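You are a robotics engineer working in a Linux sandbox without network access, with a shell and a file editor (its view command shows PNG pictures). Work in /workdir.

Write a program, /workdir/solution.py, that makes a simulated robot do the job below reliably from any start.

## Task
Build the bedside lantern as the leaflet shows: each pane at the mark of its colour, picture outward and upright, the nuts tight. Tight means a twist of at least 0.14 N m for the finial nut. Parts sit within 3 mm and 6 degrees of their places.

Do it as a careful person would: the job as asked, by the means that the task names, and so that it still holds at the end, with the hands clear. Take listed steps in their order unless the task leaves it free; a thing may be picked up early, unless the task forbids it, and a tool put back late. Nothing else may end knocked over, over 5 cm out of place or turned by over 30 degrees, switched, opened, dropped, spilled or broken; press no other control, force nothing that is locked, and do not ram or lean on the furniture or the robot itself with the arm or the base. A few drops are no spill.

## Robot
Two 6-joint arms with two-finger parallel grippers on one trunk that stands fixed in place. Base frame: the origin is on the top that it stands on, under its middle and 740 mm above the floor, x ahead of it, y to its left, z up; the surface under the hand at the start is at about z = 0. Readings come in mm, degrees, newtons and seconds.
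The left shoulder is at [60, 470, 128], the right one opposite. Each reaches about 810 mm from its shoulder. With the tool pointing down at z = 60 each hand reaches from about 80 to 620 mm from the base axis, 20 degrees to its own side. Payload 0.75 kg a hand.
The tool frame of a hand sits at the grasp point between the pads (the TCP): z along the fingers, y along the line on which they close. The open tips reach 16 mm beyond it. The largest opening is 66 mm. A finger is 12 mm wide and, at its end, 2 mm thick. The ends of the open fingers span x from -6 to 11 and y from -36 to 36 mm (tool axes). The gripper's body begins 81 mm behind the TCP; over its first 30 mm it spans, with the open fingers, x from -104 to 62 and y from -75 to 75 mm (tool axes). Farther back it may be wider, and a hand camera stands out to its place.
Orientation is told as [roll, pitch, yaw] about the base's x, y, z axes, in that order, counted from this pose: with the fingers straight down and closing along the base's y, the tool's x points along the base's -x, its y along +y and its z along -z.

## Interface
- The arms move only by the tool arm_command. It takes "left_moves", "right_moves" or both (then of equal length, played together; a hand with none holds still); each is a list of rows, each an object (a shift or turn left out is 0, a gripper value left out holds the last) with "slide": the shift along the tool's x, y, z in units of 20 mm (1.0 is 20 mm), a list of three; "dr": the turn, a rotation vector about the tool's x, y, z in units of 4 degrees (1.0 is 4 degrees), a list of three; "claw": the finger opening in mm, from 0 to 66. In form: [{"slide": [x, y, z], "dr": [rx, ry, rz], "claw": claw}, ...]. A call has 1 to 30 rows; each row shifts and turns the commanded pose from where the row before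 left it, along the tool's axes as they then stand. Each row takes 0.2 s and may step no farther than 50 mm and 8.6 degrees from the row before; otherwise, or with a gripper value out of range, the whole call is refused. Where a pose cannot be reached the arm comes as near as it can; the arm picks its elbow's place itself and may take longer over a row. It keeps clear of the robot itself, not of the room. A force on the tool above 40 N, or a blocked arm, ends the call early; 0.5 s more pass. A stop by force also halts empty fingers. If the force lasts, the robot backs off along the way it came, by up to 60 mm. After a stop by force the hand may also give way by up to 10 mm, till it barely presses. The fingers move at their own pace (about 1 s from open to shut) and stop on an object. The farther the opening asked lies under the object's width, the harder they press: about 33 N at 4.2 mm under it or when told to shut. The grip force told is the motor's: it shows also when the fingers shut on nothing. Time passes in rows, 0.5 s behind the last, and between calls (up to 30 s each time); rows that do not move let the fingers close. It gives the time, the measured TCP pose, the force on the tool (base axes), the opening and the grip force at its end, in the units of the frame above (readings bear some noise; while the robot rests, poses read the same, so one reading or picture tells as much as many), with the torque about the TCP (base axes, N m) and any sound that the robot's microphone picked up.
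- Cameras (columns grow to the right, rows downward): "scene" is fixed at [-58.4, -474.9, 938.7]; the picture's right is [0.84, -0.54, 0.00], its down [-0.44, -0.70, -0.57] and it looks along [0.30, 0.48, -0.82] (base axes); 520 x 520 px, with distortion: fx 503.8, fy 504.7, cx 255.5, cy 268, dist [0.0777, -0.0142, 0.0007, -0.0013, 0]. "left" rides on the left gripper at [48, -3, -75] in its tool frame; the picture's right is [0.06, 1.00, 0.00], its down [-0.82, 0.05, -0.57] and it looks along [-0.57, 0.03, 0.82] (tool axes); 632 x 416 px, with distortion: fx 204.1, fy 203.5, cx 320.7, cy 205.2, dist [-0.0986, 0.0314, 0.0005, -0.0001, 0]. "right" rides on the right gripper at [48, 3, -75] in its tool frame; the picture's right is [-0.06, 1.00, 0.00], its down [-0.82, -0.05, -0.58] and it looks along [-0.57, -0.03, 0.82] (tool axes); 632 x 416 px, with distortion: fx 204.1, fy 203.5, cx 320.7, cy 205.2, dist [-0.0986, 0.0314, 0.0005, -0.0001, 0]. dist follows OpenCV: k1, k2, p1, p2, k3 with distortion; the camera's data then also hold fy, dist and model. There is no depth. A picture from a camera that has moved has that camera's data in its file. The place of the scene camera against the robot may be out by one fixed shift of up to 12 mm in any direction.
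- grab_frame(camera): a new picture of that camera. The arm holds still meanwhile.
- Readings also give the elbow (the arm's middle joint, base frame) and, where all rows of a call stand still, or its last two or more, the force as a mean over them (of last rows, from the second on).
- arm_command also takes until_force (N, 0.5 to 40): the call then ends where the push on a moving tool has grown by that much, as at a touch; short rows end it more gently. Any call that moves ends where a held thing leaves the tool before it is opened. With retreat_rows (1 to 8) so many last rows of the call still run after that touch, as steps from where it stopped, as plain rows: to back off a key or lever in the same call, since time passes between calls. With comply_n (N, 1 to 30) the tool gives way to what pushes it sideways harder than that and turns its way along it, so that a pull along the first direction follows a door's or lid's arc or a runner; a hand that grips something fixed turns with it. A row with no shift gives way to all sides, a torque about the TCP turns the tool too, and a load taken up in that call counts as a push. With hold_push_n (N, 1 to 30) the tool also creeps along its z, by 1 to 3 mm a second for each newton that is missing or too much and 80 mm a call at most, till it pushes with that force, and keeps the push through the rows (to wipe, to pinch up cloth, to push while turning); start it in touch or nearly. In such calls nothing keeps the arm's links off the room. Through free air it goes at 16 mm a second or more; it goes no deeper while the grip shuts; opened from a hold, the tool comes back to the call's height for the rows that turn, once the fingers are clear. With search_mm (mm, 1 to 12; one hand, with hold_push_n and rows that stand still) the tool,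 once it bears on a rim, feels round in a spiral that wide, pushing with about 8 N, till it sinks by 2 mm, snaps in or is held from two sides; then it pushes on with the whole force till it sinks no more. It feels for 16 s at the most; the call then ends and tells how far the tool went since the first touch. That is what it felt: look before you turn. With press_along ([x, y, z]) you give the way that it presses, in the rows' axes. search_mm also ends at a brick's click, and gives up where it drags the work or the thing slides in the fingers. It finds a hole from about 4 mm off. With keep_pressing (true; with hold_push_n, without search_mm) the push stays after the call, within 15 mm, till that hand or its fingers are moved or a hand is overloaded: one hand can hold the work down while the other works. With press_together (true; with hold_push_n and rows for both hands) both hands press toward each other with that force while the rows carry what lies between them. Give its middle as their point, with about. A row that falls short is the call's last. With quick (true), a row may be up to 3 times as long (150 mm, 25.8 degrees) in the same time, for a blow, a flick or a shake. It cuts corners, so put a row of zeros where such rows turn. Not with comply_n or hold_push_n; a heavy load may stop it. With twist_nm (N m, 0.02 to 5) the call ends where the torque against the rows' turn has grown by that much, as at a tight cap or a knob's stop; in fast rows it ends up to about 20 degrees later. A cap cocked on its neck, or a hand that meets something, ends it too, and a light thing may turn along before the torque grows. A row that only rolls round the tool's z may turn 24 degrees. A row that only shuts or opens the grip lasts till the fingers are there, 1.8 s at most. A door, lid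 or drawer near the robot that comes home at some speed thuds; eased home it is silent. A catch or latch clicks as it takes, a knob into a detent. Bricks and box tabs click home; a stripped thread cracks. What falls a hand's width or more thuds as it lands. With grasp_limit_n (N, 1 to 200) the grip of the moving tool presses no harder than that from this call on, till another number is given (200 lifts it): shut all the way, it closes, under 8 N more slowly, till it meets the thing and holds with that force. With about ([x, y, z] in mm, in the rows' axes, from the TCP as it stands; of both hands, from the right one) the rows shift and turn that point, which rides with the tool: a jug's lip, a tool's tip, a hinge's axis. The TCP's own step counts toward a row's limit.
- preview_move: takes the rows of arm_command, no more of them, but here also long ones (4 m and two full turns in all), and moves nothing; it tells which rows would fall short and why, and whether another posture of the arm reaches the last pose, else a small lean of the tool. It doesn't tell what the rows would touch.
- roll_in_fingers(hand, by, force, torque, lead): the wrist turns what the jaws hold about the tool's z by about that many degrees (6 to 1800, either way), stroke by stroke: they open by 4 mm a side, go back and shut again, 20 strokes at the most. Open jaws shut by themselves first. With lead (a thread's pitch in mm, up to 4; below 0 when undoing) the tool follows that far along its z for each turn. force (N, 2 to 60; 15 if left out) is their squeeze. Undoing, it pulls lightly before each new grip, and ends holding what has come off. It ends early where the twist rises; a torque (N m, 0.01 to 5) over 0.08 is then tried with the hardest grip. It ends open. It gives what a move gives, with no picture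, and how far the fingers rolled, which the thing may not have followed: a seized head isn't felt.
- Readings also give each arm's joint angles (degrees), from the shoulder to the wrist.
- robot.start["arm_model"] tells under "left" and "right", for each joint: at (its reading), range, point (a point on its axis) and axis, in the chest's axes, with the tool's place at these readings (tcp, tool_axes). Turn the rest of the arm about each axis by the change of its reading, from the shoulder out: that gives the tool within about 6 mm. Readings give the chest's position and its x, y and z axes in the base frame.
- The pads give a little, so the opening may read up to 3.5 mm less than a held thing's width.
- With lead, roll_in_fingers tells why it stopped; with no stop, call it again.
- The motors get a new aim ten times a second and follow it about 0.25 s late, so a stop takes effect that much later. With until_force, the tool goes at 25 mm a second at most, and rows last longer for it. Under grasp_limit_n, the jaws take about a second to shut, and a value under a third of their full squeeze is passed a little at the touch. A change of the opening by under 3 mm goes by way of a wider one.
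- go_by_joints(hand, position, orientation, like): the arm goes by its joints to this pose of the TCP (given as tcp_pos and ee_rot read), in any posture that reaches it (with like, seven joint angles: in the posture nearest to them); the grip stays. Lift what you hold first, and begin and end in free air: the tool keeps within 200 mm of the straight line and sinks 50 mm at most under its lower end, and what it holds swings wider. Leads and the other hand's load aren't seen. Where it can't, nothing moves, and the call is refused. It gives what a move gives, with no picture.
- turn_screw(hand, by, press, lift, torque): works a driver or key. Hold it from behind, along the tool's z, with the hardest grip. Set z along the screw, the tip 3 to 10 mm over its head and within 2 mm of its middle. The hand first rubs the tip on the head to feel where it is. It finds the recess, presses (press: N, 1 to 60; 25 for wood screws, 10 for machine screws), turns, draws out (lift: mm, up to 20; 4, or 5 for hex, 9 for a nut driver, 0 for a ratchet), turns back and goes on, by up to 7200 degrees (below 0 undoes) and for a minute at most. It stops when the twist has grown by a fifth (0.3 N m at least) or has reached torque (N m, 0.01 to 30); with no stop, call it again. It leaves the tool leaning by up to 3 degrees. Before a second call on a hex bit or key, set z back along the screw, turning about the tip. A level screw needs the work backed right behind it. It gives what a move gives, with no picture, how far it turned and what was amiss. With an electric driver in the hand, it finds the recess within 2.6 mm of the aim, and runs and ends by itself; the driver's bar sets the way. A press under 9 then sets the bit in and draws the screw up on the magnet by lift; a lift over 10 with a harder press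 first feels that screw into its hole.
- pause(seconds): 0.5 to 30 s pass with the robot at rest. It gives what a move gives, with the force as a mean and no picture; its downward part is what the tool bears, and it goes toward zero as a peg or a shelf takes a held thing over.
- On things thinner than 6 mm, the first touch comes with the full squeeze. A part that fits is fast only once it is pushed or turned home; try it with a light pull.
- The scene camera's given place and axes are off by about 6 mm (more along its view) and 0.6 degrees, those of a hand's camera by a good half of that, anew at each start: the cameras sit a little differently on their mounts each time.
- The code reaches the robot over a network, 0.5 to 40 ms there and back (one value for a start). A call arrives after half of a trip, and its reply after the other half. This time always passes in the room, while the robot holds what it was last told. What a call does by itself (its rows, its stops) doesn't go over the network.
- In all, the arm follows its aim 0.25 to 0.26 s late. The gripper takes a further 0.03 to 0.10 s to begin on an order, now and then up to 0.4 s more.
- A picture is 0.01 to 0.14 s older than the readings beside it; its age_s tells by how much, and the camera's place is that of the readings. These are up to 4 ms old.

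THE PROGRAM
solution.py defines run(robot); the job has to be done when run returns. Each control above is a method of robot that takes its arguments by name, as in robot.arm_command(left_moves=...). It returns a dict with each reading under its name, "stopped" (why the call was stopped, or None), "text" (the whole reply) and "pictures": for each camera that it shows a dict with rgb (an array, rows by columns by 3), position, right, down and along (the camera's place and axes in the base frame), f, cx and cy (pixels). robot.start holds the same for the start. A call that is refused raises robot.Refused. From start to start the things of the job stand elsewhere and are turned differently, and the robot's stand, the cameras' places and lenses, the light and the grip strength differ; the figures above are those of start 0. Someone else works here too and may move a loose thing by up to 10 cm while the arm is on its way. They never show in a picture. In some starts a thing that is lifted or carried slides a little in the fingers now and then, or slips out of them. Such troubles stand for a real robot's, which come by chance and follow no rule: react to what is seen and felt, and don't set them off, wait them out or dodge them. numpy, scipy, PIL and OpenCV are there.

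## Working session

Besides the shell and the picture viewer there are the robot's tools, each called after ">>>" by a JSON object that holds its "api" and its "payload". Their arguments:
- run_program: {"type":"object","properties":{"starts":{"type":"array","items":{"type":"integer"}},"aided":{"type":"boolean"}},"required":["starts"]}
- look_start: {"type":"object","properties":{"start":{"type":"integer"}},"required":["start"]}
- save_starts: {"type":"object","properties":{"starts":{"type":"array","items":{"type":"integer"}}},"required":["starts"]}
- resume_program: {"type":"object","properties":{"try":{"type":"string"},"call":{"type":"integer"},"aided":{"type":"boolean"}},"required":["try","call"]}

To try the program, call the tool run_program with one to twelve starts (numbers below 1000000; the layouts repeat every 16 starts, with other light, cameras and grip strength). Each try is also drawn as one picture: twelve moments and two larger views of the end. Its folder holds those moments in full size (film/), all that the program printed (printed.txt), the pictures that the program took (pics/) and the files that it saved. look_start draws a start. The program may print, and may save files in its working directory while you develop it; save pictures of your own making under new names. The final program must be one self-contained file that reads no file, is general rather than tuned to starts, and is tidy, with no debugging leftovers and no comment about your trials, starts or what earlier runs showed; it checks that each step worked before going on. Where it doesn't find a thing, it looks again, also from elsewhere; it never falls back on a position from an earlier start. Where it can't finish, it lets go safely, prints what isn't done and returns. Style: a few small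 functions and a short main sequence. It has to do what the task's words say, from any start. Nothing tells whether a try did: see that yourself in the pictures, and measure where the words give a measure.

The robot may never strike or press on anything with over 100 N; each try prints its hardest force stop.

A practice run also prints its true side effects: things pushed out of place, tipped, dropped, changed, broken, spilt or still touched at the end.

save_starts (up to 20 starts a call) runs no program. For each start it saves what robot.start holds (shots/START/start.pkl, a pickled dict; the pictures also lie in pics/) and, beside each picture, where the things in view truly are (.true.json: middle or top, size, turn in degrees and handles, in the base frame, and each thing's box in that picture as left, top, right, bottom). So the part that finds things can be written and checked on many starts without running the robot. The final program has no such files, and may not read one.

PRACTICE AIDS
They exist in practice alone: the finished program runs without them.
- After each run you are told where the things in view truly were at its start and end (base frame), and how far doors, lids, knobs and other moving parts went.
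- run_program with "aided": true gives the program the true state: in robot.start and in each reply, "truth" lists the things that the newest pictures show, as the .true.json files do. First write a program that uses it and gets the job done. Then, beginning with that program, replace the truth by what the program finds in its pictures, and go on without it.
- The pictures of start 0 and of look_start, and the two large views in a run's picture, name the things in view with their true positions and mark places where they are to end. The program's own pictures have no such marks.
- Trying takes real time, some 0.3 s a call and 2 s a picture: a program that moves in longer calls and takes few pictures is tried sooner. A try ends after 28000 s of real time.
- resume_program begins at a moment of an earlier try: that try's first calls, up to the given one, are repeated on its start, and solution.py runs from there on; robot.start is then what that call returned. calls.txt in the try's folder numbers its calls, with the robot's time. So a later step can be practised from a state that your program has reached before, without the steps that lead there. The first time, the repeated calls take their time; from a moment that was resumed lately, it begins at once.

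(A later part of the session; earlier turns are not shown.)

```bash
cd /workdir && cat src/c_vision.py
```

```text
# ---------------------------------------------------------------- pictures

def camera_pose(picture):
    result = pose(picture["position"])
    result[:3, :3] = Rotation.from_matrix(np.c_[picture["right"], picture["down"], picture["along"]]).as_matrix()
    return result


class Photo:
    """A picture from a hand's camera, with the arm's reading and the part that its own fingers leave free."""

    def __init__(self, picture, arm):
        self.arm, self.reading, self.gap, self.rgb = arm, arm.reading, arm.gap, picture["rgb"]
        self.image = cv2.GaussianBlur(np.sqrt(self.rgb.astype(np.float32) + 8) / 5, (0, 0), 0.6)
        self.focal = np.array([picture["f"], picture["fy"]])
        self.centre = np.array([picture["cx"], picture["cy"]])
        self.dist = np.array(picture["dist"], float)

    def free(self):
        height, width = self.rgb.shape[:2]
        free = np.pad(np.ones((height - 64, width - 8), np.uint8), ((4, 60), (4, 4)))
        for finger, border in zip(fingers(self.gap), (width, 0)):
            a, b, c, d = self.pixels(moved(inv(self.arm.camera.local), finger))
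            outline = np.int32([[b, a, c, c - (0, 14), (border, c[1] - 22), (border, height), (d[0], height), d]])
            cv2.polylines(cv2.fillPoly(free, outline, 0), outline, True, 0, 7)
        return free

    def recall(self):
        """Sets the arm's estimate to where this photo was taken, and gives the camera's pose."""
        self.arm.follow(self.reading)
        return self.arm.camera.world

    def pixels(self, points):
        """Where points, given in the camera's axes, lie in the picture."""
        x, y = np.moveaxis(np.clip(points[..., :2] / np.maximum(points[..., 2:], 1e-3), -3, 3), -1, 0)
        k1, k2, p1, p2 = self.dist[:4]
        square = x * x + y * y
        gain = 1 + k1 * square + k2 * square ** 2 + 2 * (p1 * y + p2 * x)
        return np.stack([x * gain + p2 * square, y * gain + p1 * square], -1) * self.focal + self.centre

    def shows(self, points):
        column, row = np.moveaxis(self.pixels(points).round().astype(int), -1, 0)
        height, width = self.free.shape
        return (self.free[row.clip(0, height - 1), column.clip(0, width - 1)] > 0) & (points[..., 2] > 20)

    def project(self, frame, edges):
        """Pixels and normals of edge samples, their lengths in pixels, and how a step of the frame moves them."""
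        points = moved(frame, edges[:, 0])
        pixels = self.pixels(points)
        slope = (self.pixels(points[:, None] + 0.01 * frame[:3, :3].T) - pixels[:, None]) * 100
        along = np.einsum("nk,nkj->nj", edges[:, 1], slope)
        normals = unit(along)[:, ::-1] * (-1, 1)
        across = np.einsum("nkj,nj->nk", slope, normals)
        return pixels, normals, norm(along, axis=1), np.c_[across, np.cross(edges[:, 0], across) * RAD]

    def contrast(self, pixels, normals, reach):
        """Edge strength across each sample, in steps of half a pixel from -reach to reach."""
        offsets = np.arange(-reach - 0.5, reach + 0.6, 0.5)[:, None]
        values = 0
        for side in (-1.2, 0, 1.2):
            where = np.float32((pixels + side * normals[:, ::-1] * (1, -1))[:, None] + offsets * normals[:, None])
            values += cv2.remap(self.image, where, None, cv2.INTER_CUBIC, borderMode=cv2.BORDER_REPLICATE) / 3
        return norm(values[:, 2:] - values[:, :-2], axis=-1)


def nearest_edges(strength, reach):
    """Offset in pixels and trust of the best edge in each contrast profile."""
    inner, offsets = strength[:, 1:-1], np.arange(-reach + 0.5, reach, 0.5)
    peaks = (inner >= strength[:, :-2]) & (inner > strength[:, 2:])
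    best = (peaks * np.sqrt(inner) * np.exp(-(offsets / reach) ** 2)).argmax(1)
    rows = np.arange(len(best))
    a, b, c = (strength[rows, best + k] for k in range(3))
    trust = peaks[rows, best] * np.clip(b / 0.09 - 0.3, 0, 1)
    return offsets[best] + np.clip(0.25 * (a - c) / np.minimum(a - 2 * b + c, -1e-6), -0.5, 0.5), trust


def coarse_step(photo, frame, edges, cov):
    """Random search, within the uncertainty, for the step that lays the edges best on the picture's."""
    pixels, normals, lengths, slopes = photo.project(frame, edges[::1 + len(edges) // 250])
    slopes = slopes @ np.linalg.cholesky(cov)
    spread = np.percentile(norm(slopes, axis=1), 70)
    if spread < 0.7:
        return np.zeros(6)
    reach = int(min(4 * spread + 3, 60))
    strength = photo.contrast(pixels, normals, reach)
    strength = strength / (strength + 0.12)
    strength = (strength - cv2.blur(strength, (25, 1))) * np.float32(lengths.clip(0, 3) / lengths.clip(0, 3).sum())[:, None]
    random, best, size = np.random.default_rng(0), np.zeros((1, 6)), 1.2
    while size * spread > 0.25:
        steps = np.vstack([best, best[random.integers(len(best), size=1200)] + size * random.normal(size=(1200, 6))])
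        smooth = cv2.GaussianBlur(strength, (25, 1), min(4, 0.5 * size * spread))
        columns = (2 * (steps @ slopes.T + reach) + 0.5).astype(int).clip(0, 4 * reach)
        score = smooth[np.arange(len(slopes)), columns].sum(1) - 0.002 * (steps ** 2).sum(1)
        best, size = steps[np.argsort(-score)[:20]], size * 0.5
    return np.linalg.cholesky(cov) @ best[0]


def fit_edges(photo, frame, edges, cov):
    """The step of the frame that fits the picture, its covariance, and the share of edges that are found."""
    step = coarse_step(photo, frame, edges, cov)
    for reach in (3, 2, 2):
        pixels, normals, lengths, slopes = photo.project(nudged(frame, step), edges)
        offsets, trust = nearest_edges(photo.contrast(pixels, normals, reach), reach)
        wanted, lengths = offsets + slopes @ step, lengths.clip(0, 4) / 4
        for scale in (reach / 2, 0.7, 0.5):
            weights = trust * lengths / (1 + ((slopes @ step - wanted) / scale) ** 2) ** 2 / 0.5 ** 2
            left = inv(inv(cov) + slopes.T @ (slopes * weights[:, None]))
            step = left @ slopes.T @ (weights * wanted)
    return step, left, (trust * lengths)[abs(slopes @ step - wanted) < 0.8].sum() / lengths.sum()


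# ---------------------------------------------------------------- the estimate

class Node:
    """A frame that rides on a parent; its small error is six numbers of the filter's state."""

    def __init__(self, scene, parent=None, local=np.eye(4), slack=np.zeros(6), shape=None, name=""):
        self.scene, self.shape, self.name = scene, shape, name
        self.columns = slice(len(scene.cov), len(scene.cov) + 6)
        scene.cov = np.pad(scene.cov, (0, 6))
        scene.nodes.append(self)
        self.put(parent, local, slack)

    def put(self, parent, local, slack):
        self.parent, self.local = parent, local
        self.scene.cov[self.columns] = self.scene.cov[:, self.columns] = 0
        self.loosen(slack)

    def loosen(self, slack):
        self.scene.cov[self.columns, self.columns] += np.diag(np.square(slack))

    def correct(self, step):
        self.local = nudged(self.local, step)

    @property
    def world(self):
        return self.local if self.parent is None else self.parent.world @ self.local

    def own_twists(self):
        return adjoint(self.world)

    def twists(self):
        """How each number of the state moves this frame."""
        twists = np.zeros((6, len(self.scene.cov))) if self.parent is None else self.parent.twists()
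        twists[:, self.columns] = self.own_twists()
        return twists


class Joints(Node):
    """The joints of an arm, whose true angles lie off the readings by constant amounts."""
    angles = offsets = np.zeros(6)

    def correct(self, step):
        self.offsets = self.offsets + step

    @property
    def world(self):
        return joint_frames(self.parent.world, self.angles + self.offsets)[-1]

    def own_twists(self):
        frames = joint_frames(self.parent.world, self.angles + self.offsets)
        return np.array([adjoint(frame)[:, 3:] @ axis for frame, (_, axis) in zip(frames, LINKS)]).T


class Scene:
    """All frames, and the covariance of their errors."""

    def __init__(self):
        self.cov, self.nodes = np.zeros((0, 0)), []
        self.fixtures = [(TABLE, pose()), (MAST, pose())]

    @property
    def things(self):
        return [node for node in self.nodes if node.shape is not None]

    def visible_edges(self, photo, thing, frame):
        """The edges that the photo would show of a thing at this pose, with those of all parts mounted on it."""
        eye, seen = photo.arm.camera.world, []
        parts = [part for part in self.things if thing in (part, part.parent)]
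        placed = [(part.shape, frame @ inv(thing.world) @ part.world) for part in parts]
        for shape, place in placed:
            edges = shape.edges(moved(inv(place), eye[:3, 3]))
            seen.append(np.stack([moved(place, edges[:, 0]), edges[:, 1] @ place[:3, :3].T], 1))
        edges = np.vstack(seen)
        edges = edges[photo.shows(moved(inv(eye), edges[:, 0]))]
        placed += [(other.shape, other.world) for other in self.things if other not in parts]
        for shape, place in placed + photo.arm.other.body(photo.arm.other.joints.angles, photo.arm.other.gap):
            edges = edges[~shape.hides(moved(inv(place), edges[:, 0]), moved(inv(place), eye[:3, 3]))]
        return np.stack([moved(inv(frame), edges[:, 0]), edges[:, 1] @ frame[:3, :3]], 1)

    def relation(self, camera, thing):
        """How the state moves a thing against a camera, and the covariance of that."""
        effect = inv(adjoint(thing.world)) @ (thing.twists() - camera.twists())
        return effect, effect @ self.cov @ effect.T + np.diag(np.square([0.12, 0.12, 0.12, 0.06, 0.06, 0.06]))

    def update(self, camera, thing, step, left):
        """Takes in that the thing, seen from the camera, lies this step away, with this covariance left."""
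        effect, cov = self.relation(camera, thing)
        gain = self.cov @ effect.T @ inv(cov)
        self.cov = self.cov - gain @ (cov - left) @ gain.T
        self.cov = (self.cov + self.cov.T) / 2
        for node in self.nodes:
            node.correct(gain[node.columns] @ step)

    def hint(self, camera, thing, frame, slack):
        """Takes in a rough sighting of the thing."""
        weights = 1 / np.square(slack)
        left = inv(inv(self.relation(camera, thing)[1]) + np.diag(weights))
        self.update(camera, thing, left @ (weights * unpose(inv(thing.world) @ frame)), left)

    def measure(self, photo, thing, edges=None, needed=0.4):
        """Fits a thing to a photo and, if enough of its edges are found, updates all. None if it is not in view."""
        camera = photo.arm.camera
        edges = self.visible_edges(photo, thing, thing.world) if edges is None else edges
        if len(edges) < 12:
            return None
        step, left, found = fit_edges(photo, inv(camera.world) @ thing.world, edges, self.relation(camera, thing)[1])
        if found >= needed:
            self.update(camera, thing, step, left)
        return found
```

```bash
cd /workdir && cat src/d_arm.py
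```

```text
# ---------------------------------------------------------------- the arms

REACH_OF_JOINTS = np.array([9, 9, 7, 4, 4, 2])


class Arm:
    """One arm: its calibrated tool and camera, and its motion."""

    def __init__(self, robot, scene, name):
        self.robot, self.scene, self.name = robot, scene, name
        self.side = 1 if name == "left" else -1
        self.root = pose((60, 470 * self.side, 128))
        self.other = None
        scene.fixtures.append((ARM_FOOT, self.root))
        self.stand = Node(scene, None, self.root, (4, 2, 1.5, 0.25, 0.25, 0.25))
        self.joints = Joints(scene, self.stand, slack=(0.8, 0.5, 0.5, 2.5, 1.5, 2.5))
        self.tool = Node(scene, self.joints, slack=(0.5, 0.5, 0.7, 0.15, 0.15, 0.15))
        picture = robot.start["pictures"][name]
        self.note(robot.start)
        self.command, self.claw = self.reading, 66
        self.mount = inv(self.reading) @ camera_pose(picture)
        self.camera = Node(scene, self.tool, self.mount, (2.5, 2.5, 5, 0.3, 0.3, 0.3))

    def note(self, reply):
        self.reply = reply
        turn = Rotation.from_euler("xyz", reply[self.name + "_ee_rot"], degrees=True).as_rotvec(degrees=True)
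        self.follow(pose(reply[self.name + "_tcp_pos"], turn) @ pose(turn=180 * Y))
        self.gap = reply[self.name + "_finger_gap"]
        self.force = np.array(reply[self.name + "_contact_force"])

    def follow(self, reading):
        angles = joint_angles(self.root, reading)
        if self.joints.angles.any():
            travel = min(norm((angles - self.joints.angles) * (2, 2, 2, 1, 1, 1)) / 150, 1)
            self.tool.loosen(np.array([0.25, 0.25, 0.25, 0.06, 0.06, 0.06]) * math.sqrt(travel))
        self.reading, self.joints.angles = reading, angles

    def solve(self, tool):
        """The joint readings at which the tool truly has this pose."""
        return joint_angles(self.stand.local, tool @ inv(self.tool.local)) - self.joints.offsets

    def reaches(self, tool):
        angles = self.solve(tool)
        return bool(np.all((LOWEST <= angles) & (angles <= HIGHEST)))

    def play(self, path, claw=None, **options):
        """Commands a list of joint angles, one for each row."""
        self.claw = self.claw if claw is None else claw
        for first in range(0, len(path), 30):
            rows = []
            for angles in path[first:first + 30]:
                goal = joint_frames(self.root, angles)[-1]
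                step, self.command = unpose(inv(self.command) @ goal), goal
                rows.append({"slide": list(step[:3] / 20), "dr": list(step[3:] / 4), "claw": self.claw})
            self.note(self.robot.arm_command(**{self.name + "_moves": rows}, **options))
            if self.reply["stopped"]:
                self.command = self.reading
                return False
        return True

    @property
    def aim(self):
        return joint_angles(self.root, self.command)

    def rows(self, waypoints, pace):
        """Joint angles, row by row, through the waypoints at about this many mm a row, with a soft start and stop."""
        fine = [self.aim]
        for goal in waypoints:
            fine += list(np.linspace(fine[-1], goal, 2 + int(abs(goal - fine[-1]).max() / 3))[1:])
        frames = [joint_frames(self.root, angles)[-1] for angles in fine]
        steps = np.array([unpose(inv(a) @ b) for a, b in zip(frames, frames[1:])])
        cost = np.r_[0, np.cumsum(np.maximum(norm(steps[:, :3], axis=1) / pace, norm(steps[:, 3:], axis=1) / 8) + 1e-6)]
        speed = np.ones(1) if cost[-1] <= 0.5 else np.r_[0.5, np.ones(max(math.ceil(cost[-1] - 1), 0)), 0.5]
        marks = np.cumsum(speed) / speed.sum() * cost[-1]
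        return list(np.array([np.interp(marks, cost, column) for column in np.array(fine).T]).T)

    def body(self, angles, claw):
        frames = joint_frames(self.stand.local, angles + self.joints.offsets)
        return [(gripper(round(claw)), frames[-1] @ self.tool.local), (ARM_TUBE, frames[3])]

    def clearance(self, angles, claw, ignored=(), alone=False):
        """The distance between the arm, with what it holds, and all else."""
        body = self.body(angles, claw)
        held = [thing for thing in self.scene.things if thing.parent is self.tool]
        body += [(thing.shape, body[0][1] @ thing.local) for thing in held if thing not in ignored]
        others = [(thing.shape, thing.world) for thing in self.scene.things if thing not in [*held, *ignored]]
        gaps = [gap_between(*a, *b) for a in body for b in others + self.scene.fixtures]
        if not alone:
            gaps += [gap_between(*a, *b) - 25 for a in body for b in self.other.body(self.other.joints.angles, self.other.gap)]
        return min(gaps)

    def raised(self, tool, height):
        """This pose higher up, drawn in toward the shoulder as far as the reach demands."""
        inward = unit((self.root[:3, 3] - tool[:3, 3]) * (1, 1, 0))
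        poses = (shifted(tool, height * Z + step * inward) for step in range(0, 200, 10))
        return next(filter(self.reaches, poses), tool)

    def route(self, tool, claw):
        """Joint waypoints of a clear way to this pose, or None."""
        start, goal = self.joints.angles, self.solve(tool)
        needed = min(14, self.clearance(start, claw) - 1.5, max(self.clearance(goal, claw) - 1.5, 2))
        if self.clearance(goal, claw) < 3:
            return None
        lifts = sorted(itertools.product((0, 40, 90, 160, 240), repeat=2), key=sum)
        detours = [[], [self.solve(self.home)]]
        for detour, (first, last) in itertools.product(detours, lifts):
            way = [start, self.solve(self.raised(self.tool.world, first)), *detour, self.solve(self.raised(tool, last)), goal]
            steps = [q for a, b in zip(way, way[1:]) for q in np.linspace(a, b, 2 + int(norm((b - a) * REACH_OF_JOINTS) / 20))]
            if all(self.clearance(q, claw) > needed for q in steps[3::4] + steps):
                return way[1:]
        return None

    def travel(self, tool, claw=None):
        """By a clear way to a true tool pose, with no regard to the arm's sag."""
        way = self.route(tool, max(self.gap, claw or 0))
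        if way is None and norm(self.other.tool.world - self.other.home) > 40:
            self.other.travel(self.other.home)
            way = self.route(tool, max(self.gap, claw or 0))
        if way is None:
            raise Failure(f"the {self.name} arm finds no clear way")
        path = self.rows(way, 35)
        if not self.play(path + path[-1:], claw):
            raise Failure(f"the {self.name} arm was stopped on its way")

    @property
    def home(self):
        return pointing((150, 290 * self.side, 270), -62 * self.side)

    def move(self, *tools, pace=35, rest=0, **options):
        path = self.rows([self.solve(tool) for tool in tools], pace)
        return self.play(path + path[-1:] * rest, **options)

    def slide(self, tool, pace=12, **options):
        """On a straight line to a true tool pose, with the command as far ahead of the joints as it is now."""
        lead, start = self.aim - self.joints.angles, self.tool.world
        count = 1 + int(norm(tool[:3, 3] - start[:3, 3]) / 15)
        line = [self.solve(between(start, tool, (k + 1) / count)) + lead for k in range(count)]
        return self.play(self.rows(line, pace), **options)

    def grip(self, claw, rows=2, **options):
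        self.play([self.aim] * rows, claw, **options)

    def photo(self):
        picture = self.robot.grab_frame(camera=self.name)["pictures"][self.name]
        self.follow(camera_pose(picture) @ inv(self.mount))
        return Photo(picture, self)
```

```bash
cd /workdir && cat src/e_look.py src/f_handle.py
```

```text
# ---------------------------------------------------------------- looking

def look(photo, things=None):
    """Updates the estimate from a photo. Gives the share of edges found for each thing in view."""
    eye, scene = photo.recall()[:3, 3], photo.arm.scene
    things = things or [thing for thing in scene.things if thing.parent not in scene.things]
    ranges = {thing: norm(thing.world[:3, 3] - eye) / thing.shape.radius for thing in things}
    found = {thing: scene.measure(photo, thing) for thing in sorted(things, key=ranges.get) if ranges[thing] < 28}
    return {thing: share for thing, share in found.items() if share is not None}


def measure_mount(photo):
    """Finds the camera's place on the gripper from the outline of the open fingers."""
    shares = np.linspace(0.05, 0.95, 12)[:, None]
    edges = np.vstack([np.stack([finger[a] + shares * (finger[b] - finger[a]), 0 * shares + (finger[b] - finger[a]) / 12], 1)
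                       for finger in fingers(photo.gap) for a, b in ((0, 2), (1, 3), (0, 1))])
    return photo.arm.scene.measure(photo, photo.arm.tool, edges, 0.6)


def gaze(arm, target, azimuth, dip, distance, roll=0):
    """The tool pose at which the camera sees the target in the free part of its picture."""
    turn = pointing((0, 0, 0), azimuth, 90 - dip)
    eye = target - distance * turn[:3, 2]
    turn = turn @ pose(turn=roll * Z) @ pose(turn=10 * Y)
    return shifted(turn, eye - turn[:3, :3] @ arm.camera.local[:3, 3])


def best_fit(photo, thing, guesses, slack):
    """Fits the thing from each of several poses. Gives the largest share of edges found, and that fit's pose."""
    eye, fits = photo.recall(), [(0, guesses[0])]
    for guess in guesses:
        edges = thing.scene.visible_edges(photo, thing, guess)
        if len(edges) >= 12:
            step, _, found = fit_edges(photo, inv(eye) @ guess, edges, np.diag(np.square(slack)))
            fits.append((found, nudged(guess, step)))
    return max(fits, key=lambda fit: fit[0])


# ---------------------------------------------------------------- finding things by their colours

CELL = 3
GRID = np.stack(np.meshgrid(np.arange(-60, 680, CELL), np.arange(-560, 640, CELL), 0, indexing="ij"), -1)[:, :, 0]
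MARKS = ("green", "blue", "red", "yellow")
COLOURS = {  # hue, its tolerance, least saturation, least and greatest brightness against the surroundings
    "green": (112, 30, 0.25, 0.25, 9), "blue": (218, 25, 0.2, 0.25, 9), "red": (5, 12, 0.5, 0.6, 9),
    "yellow": (44, 10, 0.55, 0.7, 9), "wood": (16, 16, 0.22, 0.08, 0.85), "brass": (41, 9, 0.55, 0.15, 9)}

POSTS_IN_JIG = [pose((-120, 140 + 66 * k, BOARD_TOP)) for k in range(4)]
PANES_IN_JIG = [pose((x, y, BOARD_TOP), -1.5 * Y) for x in (-20, 100) for y in (170, 305)]
FRAME_IN_JIG = pose((65, -205, 21))
POST_PLACES = np.array([place[:3, 3] for place in POSTS_IN_JIG])

PATTERNS = {  # colour, height, weight, and the points where to look for it
    BASE: [(colour, BOARD_TOP + BASE_TOP, weight, moved(pose(turn=90 * k * Z), points)) for k, colour in enumerate(MARKS)
           for weight, points in ((0.25, box((68, -15, 0), (72, 15, 0))[::2]), (-0.25, [(45, 0, 0), (95, 0, 0)]))],
    BOARD: [("wood", 29, 0.5, circle(57, 0, 8, FRAME_IN_JIG[:2, 3])), ("wood", 29, -0.25, circle(12, 0, 4, FRAME_IN_JIG[:2, 3])),
            ("wood", 29, -0.25, circle(105, 0, 8, FRAME_IN_JIG[:2, 3])),
            ("wood", 110, 0.5, POST_PLACES), ("wood", 110, -0.5, POST_PLACES + 33 * Y)],
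    ROOF: [("wood", 16, 0.6, circle(42, 0, 4)), ("wood", 16, -0.6, circle(62, 0, 8)), ("brass", 40, 0.5, circle(3, 0, 4))],
    CANDLE: [("white", 38, 2, circle(11, 0, 8)), ("white", 38, -2, circle(34, 0, 12))],
    NUT: [("brass", 15, 1, circle(4, 0, 4)), ("brass", 15, -1, circle(24, 0, 8))],
}
PATTERN_YAWS = {BASE: range(0, 360, 6), BOARD: range(-10, 11, 2), ROOF: range(0, 90, 10)}


def coloured(photo, colour):
    """How much each pixel has of this colour."""
    hue, saturation, value = cv2.split(cv2.cvtColor(photo.rgb.astype(np.float32), cv2.COLOR_RGB2HSV))
    value = value / np.percentile(value[photo.free > 0], 80)
    if colour == "white":
        return np.float32(value * (1 - saturation)).clip(0.5)
    middle, tolerance, least, darkest, brightest = COLOURS[colour]
    return np.float32((abs((hue - middle + 180) % 360 - 180) < tolerance) & (saturation > least)
                      & (darkest < value) & (value < brightest))


def plan_view(photos, colour, height):
    """For each cell of the grid, how much of this colour the photos show at this height over it."""
    total, views = 0.03 * (colour == "white"), 0.05
    for photo in photos:
        points = moved(inv(photo.recall()), GRID + height * Z)
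        weight = photo.shows(points) * np.minimum(1, (380 / norm(points, axis=-1)) ** 3)
        total += weight * cv2.remap(coloured(photo, colour), np.float32(photo.pixels(points)), None, cv2.INTER_LINEAR)
        views += weight
    view = np.float32(total / views)
    return cv2.GaussianBlur(cv2.dilate(view, np.ones((3, 3))) if colour in MARKS else view, (0, 0), 0.8)


def spot(photos, shape, penalty=0):
    """The score and the pose on the table at which a shape's pattern of colours fits the photos best."""
    views = {(colour, height): None for colour, height, _, _ in PATTERNS[shape]}
    views = {key: plan_view(photos, *key) for key in views}
    options = []
    for yaw in PATTERN_YAWS.get(shape, [0]):
        score = sum(weight / len(points) * np.roll(views[colour, height], -cells, (0, 1))
                    for colour, height, weight, points in PATTERNS[shape]
                    for cells in (moved(pose(turn=yaw * Z), points)[:, :2] / CELL).round().astype(int)) - penalty
        cell = np.unravel_index(score.argmax(), score.shape)
        options.append((score[cell], pose(GRID[cell], yaw * Z)))
    return max(options, key=lambda option: option[0])


def taken(scene, sought=None):
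    """The cells of the grid on which other things stand."""
    placed = [(thing.shape, thing.world) for thing in scene.things if thing is not sought] + scene.fixtures
    return sum(shape.distances(moved(inv(place), GRID + 20 * Z)) < 10 for shape, place in placed) > 0


# ---------------------------------------------------------------- picking and placing

PAD = np.array([3, 0, 11])


class Grasp:
    """A way to hold a part: the tool's pose in the part's frame, and the width between the fingers."""

    def __init__(self, point, yaw, lean, width, depth, cost=0, pad=PAD):
        self.tool = pointing(point, yaw, lean) @ pose(-pad)
        self.width, self.depth, self.opening, self.cost = width, depth, min(width + 18, 66), abs(lean) + cost


LEANS = (0, 10, -10, 20, -20, 30, -30, 40, -40)
GRASPS = {
    POST: [Grasp((0, 0, 85), yaw, lean, 22, 35) for yaw in range(0, 360, 90) for lean in (*LEANS, 50)],
    PANE: [Grasp((0, aside, 85), yaw, lean, 3, 30, abs(aside)) for yaw in (90, 270) for lean in LEANS for aside in (0, 15, -15)],
    FRAME: [Grasp(moved(pose(turn=side * Z), (54.5, 0, 3)), side + yaw, lean, 41, 5)
            for side in range(0, 360, 90) for yaw in (90, 270) for lean in LEANS[:5]],
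    NUT: [Grasp((0, 0, 9), yaw, 0, 19, 16, pad=9.5 * Z) for yaw in range(0, 360, 30)],
    CANDLE: [Grasp((0, 0, 30), yaw, lean, 38, 15) for yaw in range(0, 360, 15) for lean in LEANS[:7]],
    ROOF: [Grasp((0, 0, 36), yaw, lean, 12, 8) for yaw in range(0, 360, 15) for lean in LEANS[:7]],
}


def strain(arm, tool):
    """How awkward a pose is for the arm; infinite if it is out of reach."""
    angles = arm.solve(tool)
    room = np.minimum(angles - LOWEST, HIGHEST - angles)
    return np.inf if room.min() < 0 else (np.clip((20, 20, 30, 100, 15, 80) - room, 0, None) * (1, 1, 1.2, 0.3, 1, 0.2)).sum()


def plan(arms, thing, goals, grasps, lift):
    """The easiest arm, grasp and goal pose by which the thing can be taken and set down from a height, or None."""
    options = []
    for arm, grasp in itertools.product(arms, grasps):
        start = thing.world @ grasp.tool
        cost = grasp.cost + strain(arm, start) + strain(arm, shifted(start, 45 * Z))
        for goal in goals if cost < np.inf else ():
            end = goal @ grasp.tool
            options.append((cost + strain(arm, end) + strain(arm, shifted(end, lift * Z)), arm, grasp, goal))
    for cost, arm, grasp, goal in sorted(options, key=lambda option: option[0]):
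        ends = [shifted(frame @ grasp.tool, height * Z) for frame in (thing.world, goal) for height in (0, 25)]
        if cost < np.inf and all(arm.clearance(arm.solve(end), grasp.opening, [thing], alone=True) > 0.5 for end in ends):
            return arm, grasp, goal
    return None


def check_hold(arm, thing):
    """Measures how the thing sits in the fingers, where it may have slid or swung."""
    photo, pad = arm.photo(), arm.tool.world @ pose(PAD)
    down = unit(-pad[2, :3] * (1, 0, 1))
    guesses = [pad @ pose(slide * down, swing * Y) @ inv(pad) @ thing.world for slide in range(0, 30, 5) for swing in (0, 6, -6)]
    found, frame = best_fit(photo, arm.camera, thing, guesses, (1.5, 1.5, 2, 1.5, 1.5, 1.5))
    thing.put(arm.tool, inv(arm.tool.world) @ frame, (1, 1, 1, 1, 1, 1.5))
    return look(arm, [thing], photo)


def pick(arm, thing, grasp):
    """Takes the thing and lifts it a little."""
    arm.travel(shifted(thing.world @ grasp.tool, (grasp.depth + 45) * Z), grasp.opening)
    look(arm)
    for height in (grasp.depth + 25, grasp.depth + 10, 8, 0):
        arm.slide(shifted(thing.world @ grasp.tool, height * Z))
        if height == grasp.depth + 10:
            look(arm, [thing])
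    arm.grip(0, 4)
    thing.put(arm.tool, inv(arm.tool.world) @ thing.world, (1, 1.5, 1, 1.5, 1.5, 2))
    arm.slide(shifted(arm.tool.world, 45 * Z))
    check_hold(arm, thing)


def watch(arm, target, azimuths, poses):
    """Brings the idle arm's camera to where it sees the target from the side, clear of the other arm's poses."""
    busy = [part for tool in poses for part in arm.other.body(arm.other.solve(tool), 66)]
    for azimuth, distance, dip in itertools.product(azimuths, (220, 280, 340), (20, 35)):
        view = gaze(arm, target, azimuth, dip, distance)
        if (arm.reaches(view) and min(gap_between(*a, *b) for a in arm.body(arm.solve(view), 66) for b in busy) > 45
                and arm.clearance(arm.solve(view), 66) > 20 and arm.route(view, 66)):
            arm.travel(view, 66)
            return True
    return False


def carry(arm, thing, goal, **options):
    """Slides the held thing to a pose, and gives its offset from that pose."""
    arm.slide(goal @ inv(thing.local), **options)
    return unpose(inv(goal) @ thing.world)


def insert(arm, thing, base, seat, depth, azimuths):
    """Lowers the held thing onto its seat in the base's frame; its guides begin `depth` above the seat."""
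    def above(height):
        return base.world @ shifted(seat, height * Z)

    def observe():
        for viewer in (arm, arm.other):
            look(viewer, [base, *[part for part in arm.scene.things if part.parent is base], thing])

    arm.travel(above(depth + 35) @ inv(thing.local))
    check_hold(arm, thing)
    watch(arm.other, above(depth + 20)[:3, 3], azimuths, [above(h) @ inv(thing.local) for h in (0, depth / 2, depth + 35)])
    observe()
    for attempt in range(5):
        for height in (22, 14, 8, 4, 2):
            carry(arm, thing, above(depth + height))
            if height in (14, 4):
                observe()
        carry(arm, thing, above(depth - 2))
        offset = carry(arm, thing, above(depth - 6))
        if offset[2] < 3:
            break
        carry(arm, thing, above(depth + 30))
        thing.loosen((1, 1, 1, 1.5, 1.5, 1.5))
        observe()
    else:
        raise Failure(f"the {thing.name} does not go in")
    for height in [*range(depth - 30, 15, -25), *[h for h in (8, 3) if h < depth - 6], 0, -2]:
        carry(arm, thing, above(height))


def release(arm, thing, parent, local, grasp):
    arm.grip(grasp.width + 12, 3)
    parent.loosen((1.5, 1.5, 0.1, 0.05, 0.05, 0.7))
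    thing.put(parent, local, (0.5, 0.5, 1, 0.4, 0.4, 1.5))
    arm.slide(shifted(arm.tool.world, (grasp.depth + 35) * Z))


def mount(arms, thing, base, seats, depth, azimuths):
    goals = [base.world @ seat for seat in seats]
    choice = plan(arms, thing, goals, GRASPS[thing.shape], depth + 35)
    if choice is None:
        raise Failure(f"no arm can bring the {thing.name} to its place")
    arm, grasp, goal = choice
    seat = inv(base.world) @ goal
    pick(arm, thing, grasp)
    insert(arm, thing, base, seat, depth, azimuths)
    release(arm, thing, base, seat, grasp)
    look(arm)
    look(arm.other)
```

```bash
cd /workdir && cat devtools.py tools/sv.py /tmp/t5.py; cat solution.py
```

```text
import sys,pickle,json,time
sys.path[:0]=['/workdir','/workdir/tools']
import main as M
from main import *
np.set_printoptions(suppress=True,linewidth=200,precision=2)
SH={'lantern base':'BASE','corner post':'POST','lantern pane':'PANE','top frame':'FRAME','finial nut':'NUT','battery candle':'CANDLE','lantern roof':'ROOF'}
def truth_things(scene,T,kinds=SH):
    out={}
    for x in T:
        n=x['name']
        if n not in kinds: continue
        c=x['centre'];foot=np.array([c[0],c[1],x['foot_top_z'][0]]);P=pose(foot,(x['yaw']+90)*Z);sl=(1,1,.3,.2,.2,1)
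        if x['tilt']>5: continue
        if n=='lantern pane': P=pose(foot+[2*(x['tilt']>0),0,0],-x['tilt']*Y);sl=(1,1,.3,.2,1,.5)
        out.setdefault(SH[n].lower(),[]).append(Node(scene,None,P,sl,getattr(M,SH[n]),SH[n].lower()))
    return out
def draw(photo,arm,things=None,sc=2,flip=True):
    s=arm.scene; im=cv2.resize((255*(photo.rgb/255.)**.7).astype(np.uint8)[...,::-1],None,fx=sc,fy=sc,interpolation=cv2.INTER_CUBIC); eye=arm.camera.world
    for t in things if things is not None else s.things:
        E=s.visible_edges(photo,eye,t,t.world)
        for u in photo.pixels(moved(inv(eye)@t.world,E[:,0])): cv2.circle(im,tuple(np.int32(((u+.5)*sc-.5)*16)),10,(0,255,0),-1,cv2.LINE_AA,4)
    return im[::-1,::-1].copy() if flip else im
class Fake:
    def __init__(s,i): s.start=pickle.load(open(f'/workdir/shots/{i}/start.pkl','rb'))
def sd(scene,a,b):
    e=inv(adjoint(a.world))@(a.twists()-b.twists()); return np.sqrt(np.diag(e@scene.cov@e.T))
class Rec:
    """counts calls, so that a state can be saved for resume_program"""
    def __init__(s,robot): s.__dict__['r']=robot; s.__dict__['n']=[0]
    def __getattr__(s,k):
        if k in('start','Refused'): return getattr(s.r,k)
        def call(**kw):
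            s.n[0]+=1; return getattr(s.r,k)(**kw)
        return call
def save(name,robot,state):
    import copyreg
    copyreg.pickle(Rec,lambda o:(int,()))
    pickle.dump(state,open(name+'.pkl','wb')); print('saved',name,'at call',robot.n[0])
def load(path,robot):
    st=pickle.load(open(path,'rb'))
    for a in st['arms']:
        a.robot=robot
        if not hasattr(a,'mount'): s0=Fake(2).start; a.mount=inv(Arm(Fake(2),Scene(),a.name).reading)@campose(s0['pictures'][a.name])
    for t in st['scene'].things: t.shape=getattr(M,t.name.split()[-1].upper(),t.shape)
    return st
def park(a): a.move(pointing((110,250*a.side,260),-80*a.side))
def quick_start(robot):
    sc=Scene(); arms=[Arm(robot,sc,h) for h in('left','right')]; arms[0].other,arms[1].other=arms[::-1]
    T={(x['name'],tuple(x['centre'])):x for x in robot.start['truth']}.values(); W=truth_things(sc,T); base=W['base'][0]
    for a in arms: a.move(shifted(a.tool.world,(0,0,max(0,240-a.tool.world[2,3]))),pointing((110,250*a.side,260),-80*a.side))
    for a in arms:
        c=base.world[:3,3]+40*Z; az=heading(c-a.root[:3,3])
        for k,(da,dip,roll) in enumerate([(0,50,0),(25,45,60),(-20,45,80),(-30,50,0),(0,40,-70),(30,50,-50),(0,65,0)]):
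            T=gaze(a,c,az+da,dip,340,roll)
            for _ in range(30):
                if not a.reaches(T): T=shifted(T,10*unit((a.root[:3,3]-T[:3,3])*[1,1,0]))
            a.move(T,rest=1)
            p=a.photo(False); measure_mount(a,p); p=a.photo(); r=look(a,[base]+W['frame']+W['post'],p)
        print(a.name,a.joints.offsets,{t.name:round(float(v),2) for t,v in r.items()})
        if a.side<0 or 1: park(a)
    return dict(scene=sc,arms=arms,W=W)
import glob
from PIL import Image
def pic(f):
    d={k:np.array(v) if isinstance(v,list) else v for k,v in json.load(open(f[:-4]+'.json')).items()}; d['rgb']=np.array(Image.open(f)); return d
def campose(p):
    c=pose(p['position']); c[:3,:3]=Rotation.from_matrix(np.c_[p['right'],p['down'],p['along']]).as_matrix(); return c
def replay_to(a,p,m0,gap=66.):
    T=campose(p)@inv(m0); a.note({a.name+'_tcp_pos':T[:3,3],a.name+'_ee_rot':Rotation.from_matrix((T@pose(turn=180*Y))[:3,:3]).as_euler('xyz',degrees=True),a.name+'_finger_gap':gap,a.name+'_contact_force':[0,0,0]})
NP=[0]
def show(a,things=None,tag='',sc=2):
    p=a.photo(); r=look(a,things,p); NP[0]+=1; cv2.imwrite(f'o{NP[0]:03d}{tag}{a.name[0]}.png',draw(p,a,things,sc)); return {t.name:round(float(v),2) for t,v in r.items()}
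def err(thing,goal): return unpose(inv(goal)@thing.world)
def carry(a,thing,goal,**k): return a.slide(goal@inv(thing.world)@a.tool.world,**k)

LOG=[None]
def log(*a):
    if LOG[0] is None: LOG[0]=open('log.txt','w')
    print(*a,file=LOG[0],flush=True)
def f1(v,n=1): return '['+' '.join(f'{x:.{n}f}' for x in v)+']'
def hook(robot,pictures=True):
    look0,carry0,plan0=M.look,M.carry,M.plan
    def look(arm,things=None,photo=None):
        photo=photo or arm.photo(); before={t:inv(arm.camera.world)@t.world for t in arm.scene.things}; r=look0(arm,things,photo)
        log(robot.n[0],' look',arm.name[0],*[f"{t.name}:{v:.2f}/{norm(unpose(inv(before[t])@inv(arm.camera.world)@t.world)[:3]):.1f}" for t,v in r.items()])
        if pictures: cv2.imwrite(f'o{robot.n[0]:04d}{arm.name[0]}.jpg',draw(photo,arm,list(r)))
        return r
    def carry(arm,thing,goal,**k):
        r=carry0(arm,thing,goal,**k); log(robot.n[0],'  carry z',round(goal[2,3],1),f1(r),'F',f1(arm.force,0),'gap',arm.gap,arm.reply['stopped'] or ''); return r
    def plan(arms,thing,*a,**k):
        t=time.process_time(); r=plan0(arms,thing,*a,**k)
        log(robot.n[0],'PLAN',thing.name,f1(thing.world[:3,3]),r and (r[0].name,f1(unpose(r[1].tool)),r[1].cost,f1(r[2][:3,3])),round(time.process_time()-t,1),'s'); return r
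    M.look,M.carry,M.plan=look,carry,plan
    play0=M.Arm.play; J=open('joints.txt','w')
    def play(arm,path,*a,**k):
        a0,q0=arm.aim,arm.joints.angles; r=play0(arm,path,*a,**k)
        print(robot.n[0],arm.name[0],len(path),f"{arm.reply['clock']:.1f}",'d',f1(arm.aim-a0,2),'lead0',f1(a0-q0,2),'lead',f1(arm.aim-arm.joints.angles,2),'q',f1(arm.joints.angles,0),'F',f1(arm.force,0),'M',f1(arm.reply[arm.name+'_moment'],2),'gap',arm.gap,arm.reply[arm.name+'_grip_force'],*[l for l in arm.reply['text'].split('\n') if not l.startswith(('left_','right_','clock','chest','left joints','right joints','stops so far'))],file=J,flush=True); return r
    M.Arm.play=play
    for n in ('pick','insert','release','watch','check_hold'):
        def wrap(f,n=n):
            def g(arm,*a,**k):
                r=f(arm,*a,**k); t=a[0]
                log(robot.n[0],n.upper(),arm.name[0],'t',arm.reply['clock'],'gap',arm.gap,f1(arm.tool.world[:3,3]),f1(unpose(t.local)) if isinstance(t,Node) else r); return r
            return g
        setattr(M,n,wrap(getattr(M,n)))
import contextlib,traceback
@contextlib.contextmanager
def guard(robot,st):
    try: yield
    except Exception as e:
        tb=e.__traceback__; loc={}
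        while tb:
            loc.update({k:v for k,v in tb.tb_frame.f_locals.items() if isinstance(v,(np.ndarray,Node,Arm,Grasp,float))}); tb=tb.tb_next
        save('crash',robot,dict(st,loc=loc)); log(traceback.format_exc()); print('CRASH',repr(e))
def explain(a,way,claw=66):
    sc=a.scene; held=[t for t in sc.things if t.parent is a.tool]
    for p,q_ in zip(way,way[1:]):
      for q in np.linspace(p,q_,6):
        body=a.body(q,claw); body+=[(t.shape,body[0][1]@t.local) for t in held]
        obs=[(t.shape,t.world,t.name) for t in sc.things if t not in held]+[(*f,'fix%d'%i) for i,f in enumerate(sc.fixtures)]+[(*b,'other') for b in a.other.body(a.other.joints.angles,a.other.gap)]
        g=sorted((round(gap_between(*b,*o[:2])),i,o[2]) for o in obs for i,b in enumerate(body))
        print(f1(body[0][1][:3,3],0),f1(q,0),g[:3])
import sys; sys.path.insert(0,'/workdir')
from devtools import *
def survey_data(i):
    d=pickle.load(open(glob.glob(f'/workdir/runs/03[45]_start{i}/survey.pkl')[0],'rb'))
    class R: start=d['start']
    sc=Scene(); arms={h:Arm(R,sc,h) for h in('left','right')}; L,Rr=arms.values(); L.other,Rr.other=Rr,L
    P=[]
    for a in arms.values(): a.follow(joint_frames(a.root,a.solve(a.home))[-1])
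    for name,reply,picture in d['shots']:
        a=arms[name]; a.note(reply); P.append(Photo(picture,a))
    T={}
    for t in d['truth']: T[(t['name'],tuple(np.round(np.array(t['centre'])/8)))]=t
    from layouts import things
    T=things(i%16)
    if i%16==12: T.append(dict(name='battery candle',centre=[28,65,19],tilt=90,yaw=92,foot_top_z=[0,38]))
    return sc,arms,P,T
def home(a): a.follow(joint_frames(a.root,a.solve(a.home))[-1])
def calibrated(i):
    sc,arms,P,T=survey_data(i)
    for p in P: home(p.arm.other); p.recall(); measure_mount(p)
    S=[(s,shifted(f,9*Z)) for s,f in (spot([p],BASE) for p in P)]; base=Node(sc,None,max(S,key=lambda s:s[0])[1],(40,40,3,2,2,10),BASE,'base')
    for (s,f),p in sorted(zip(S,P),key=lambda x:-x[0][0])[:16]:
        home(p.arm.other); found,fit=best_fit(p,base,[f],(6,6,12,3,3,3))
        if found>.65: sc.hint(p.arm.camera,base,fit,(2,2,3,1,1,1)); look(p)
    return sc,arms,P,T,base
import sys; sys.path.insert(0,'/workdir/tools')
from sv import *
for i in map(int,sys.argv[1:]):
    t0=time.time(); sc,arms,P,T,base=calibrated(i); t1=time.time()
    g=lambda n:[np.array(t['centre'],float) for t in T if t['name']==n]
    e=lambda f,n:'%.0f'%min(norm((c-f[:3,3])[:2]) for c in g(n))
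    s,f=spot(P,BOARD); o=f'{i} jig {s:.2f}/'+e(f@FRAME_IN_JIG,'top frame')+f'/{heading(f[:3,0]):.0f}'
    jig=Node(sc,None,f,(4,4,.3,.05,.05,1))
    for l,sh,n in [(l,POST,'post') for l in POSTS_IN_JIG]+[(l,PANE,'pane') for l in PANES_IN_JIG]+[(FRAME_IN_JIG,FRAME,'frame')]: Node(sc,jig,l,(1,1,.3,.3,1 if sh is PANE else .3,1),sh,n)
    for p in P: home(p.arm.other); look(p)
    o+=' -> '+e(jig.world@FRAME_IN_JIG,'top frame')+' base '+f1(moved(base.world,77*Z)-g('lantern base')[0],0)+''.join(f1(unpose(inv(a.root)@a.stand.local)[:3],0) for a in arms.values())
    sc.fixtures.append((LEAFLET,jig.world)); t2=time.time()
    for sh,n,k in ((ROOF,'lantern roof',1),(CANDLE,'battery candle',1),(NUT,'finial nut',4)):
        o+=' '+n.split()[-1]
        for j in range(k+1):
            s,f=spot(P,sh,taken(sc)); o+=f' {s:.2f}/'+e(f,n)
            if j<k: Node(sc,None,f,np.ones(6),sh,n)
    print(o,f'{t1-t0:.0f} {t2-t1:.0f} {time.time()-t2:.0f}s',flush=True)
import sys; sys.path.insert(0,'/workdir')
from devtools import *
V=[(280,20,65,50,380,0),(280,20,90,45,380,60),(280,20,45,48,380,80),(280,10,42,55,380,0),(280,20,65,42,400,-70),(280,20,95,50,380,-50),(280,-40,65,65,330,0),(140,-60,100,65,340,0),(420,-230,30,65,330,0),(430,-400,5,65,330,0),(250,-330,40,85,320,0)]
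def run(robot):
    sc=Scene(); L,R=[Arm(robot,sc,h) for h in('left','right')]; L.other,R.other=R,L
    T={(x['name'],tuple(x['centre'])):x for x in robot.start['truth']}
    for a in (L,R): a.move(shifted(a.tool.world,(0,0,max(0,260-a.tool.world[2,3]))),a.home)
    out=[]
    for a in (R,L):
        for x,y,az,dip,d,roll in V:
            a.move(gaze(a,np.array([x,-a.side*y,20.]),-a.side*az,dip,d,-a.side*roll),rest=1)
            r=robot.grab_frame(camera=a.name)
            for t in r.get('truth',[]): T[(t['name'],tuple(t['centre']))]=t
            out.append((a.name,{k:v for k,v in a.reply.items() if k!='truth'},r['pictures'][a.name]))
        a.move(a.home)
    pickle.dump(dict(start={k:v for k,v in robot.start.items()},shots=out,truth=list(T.values())),open('survey.pkl','wb'))
```

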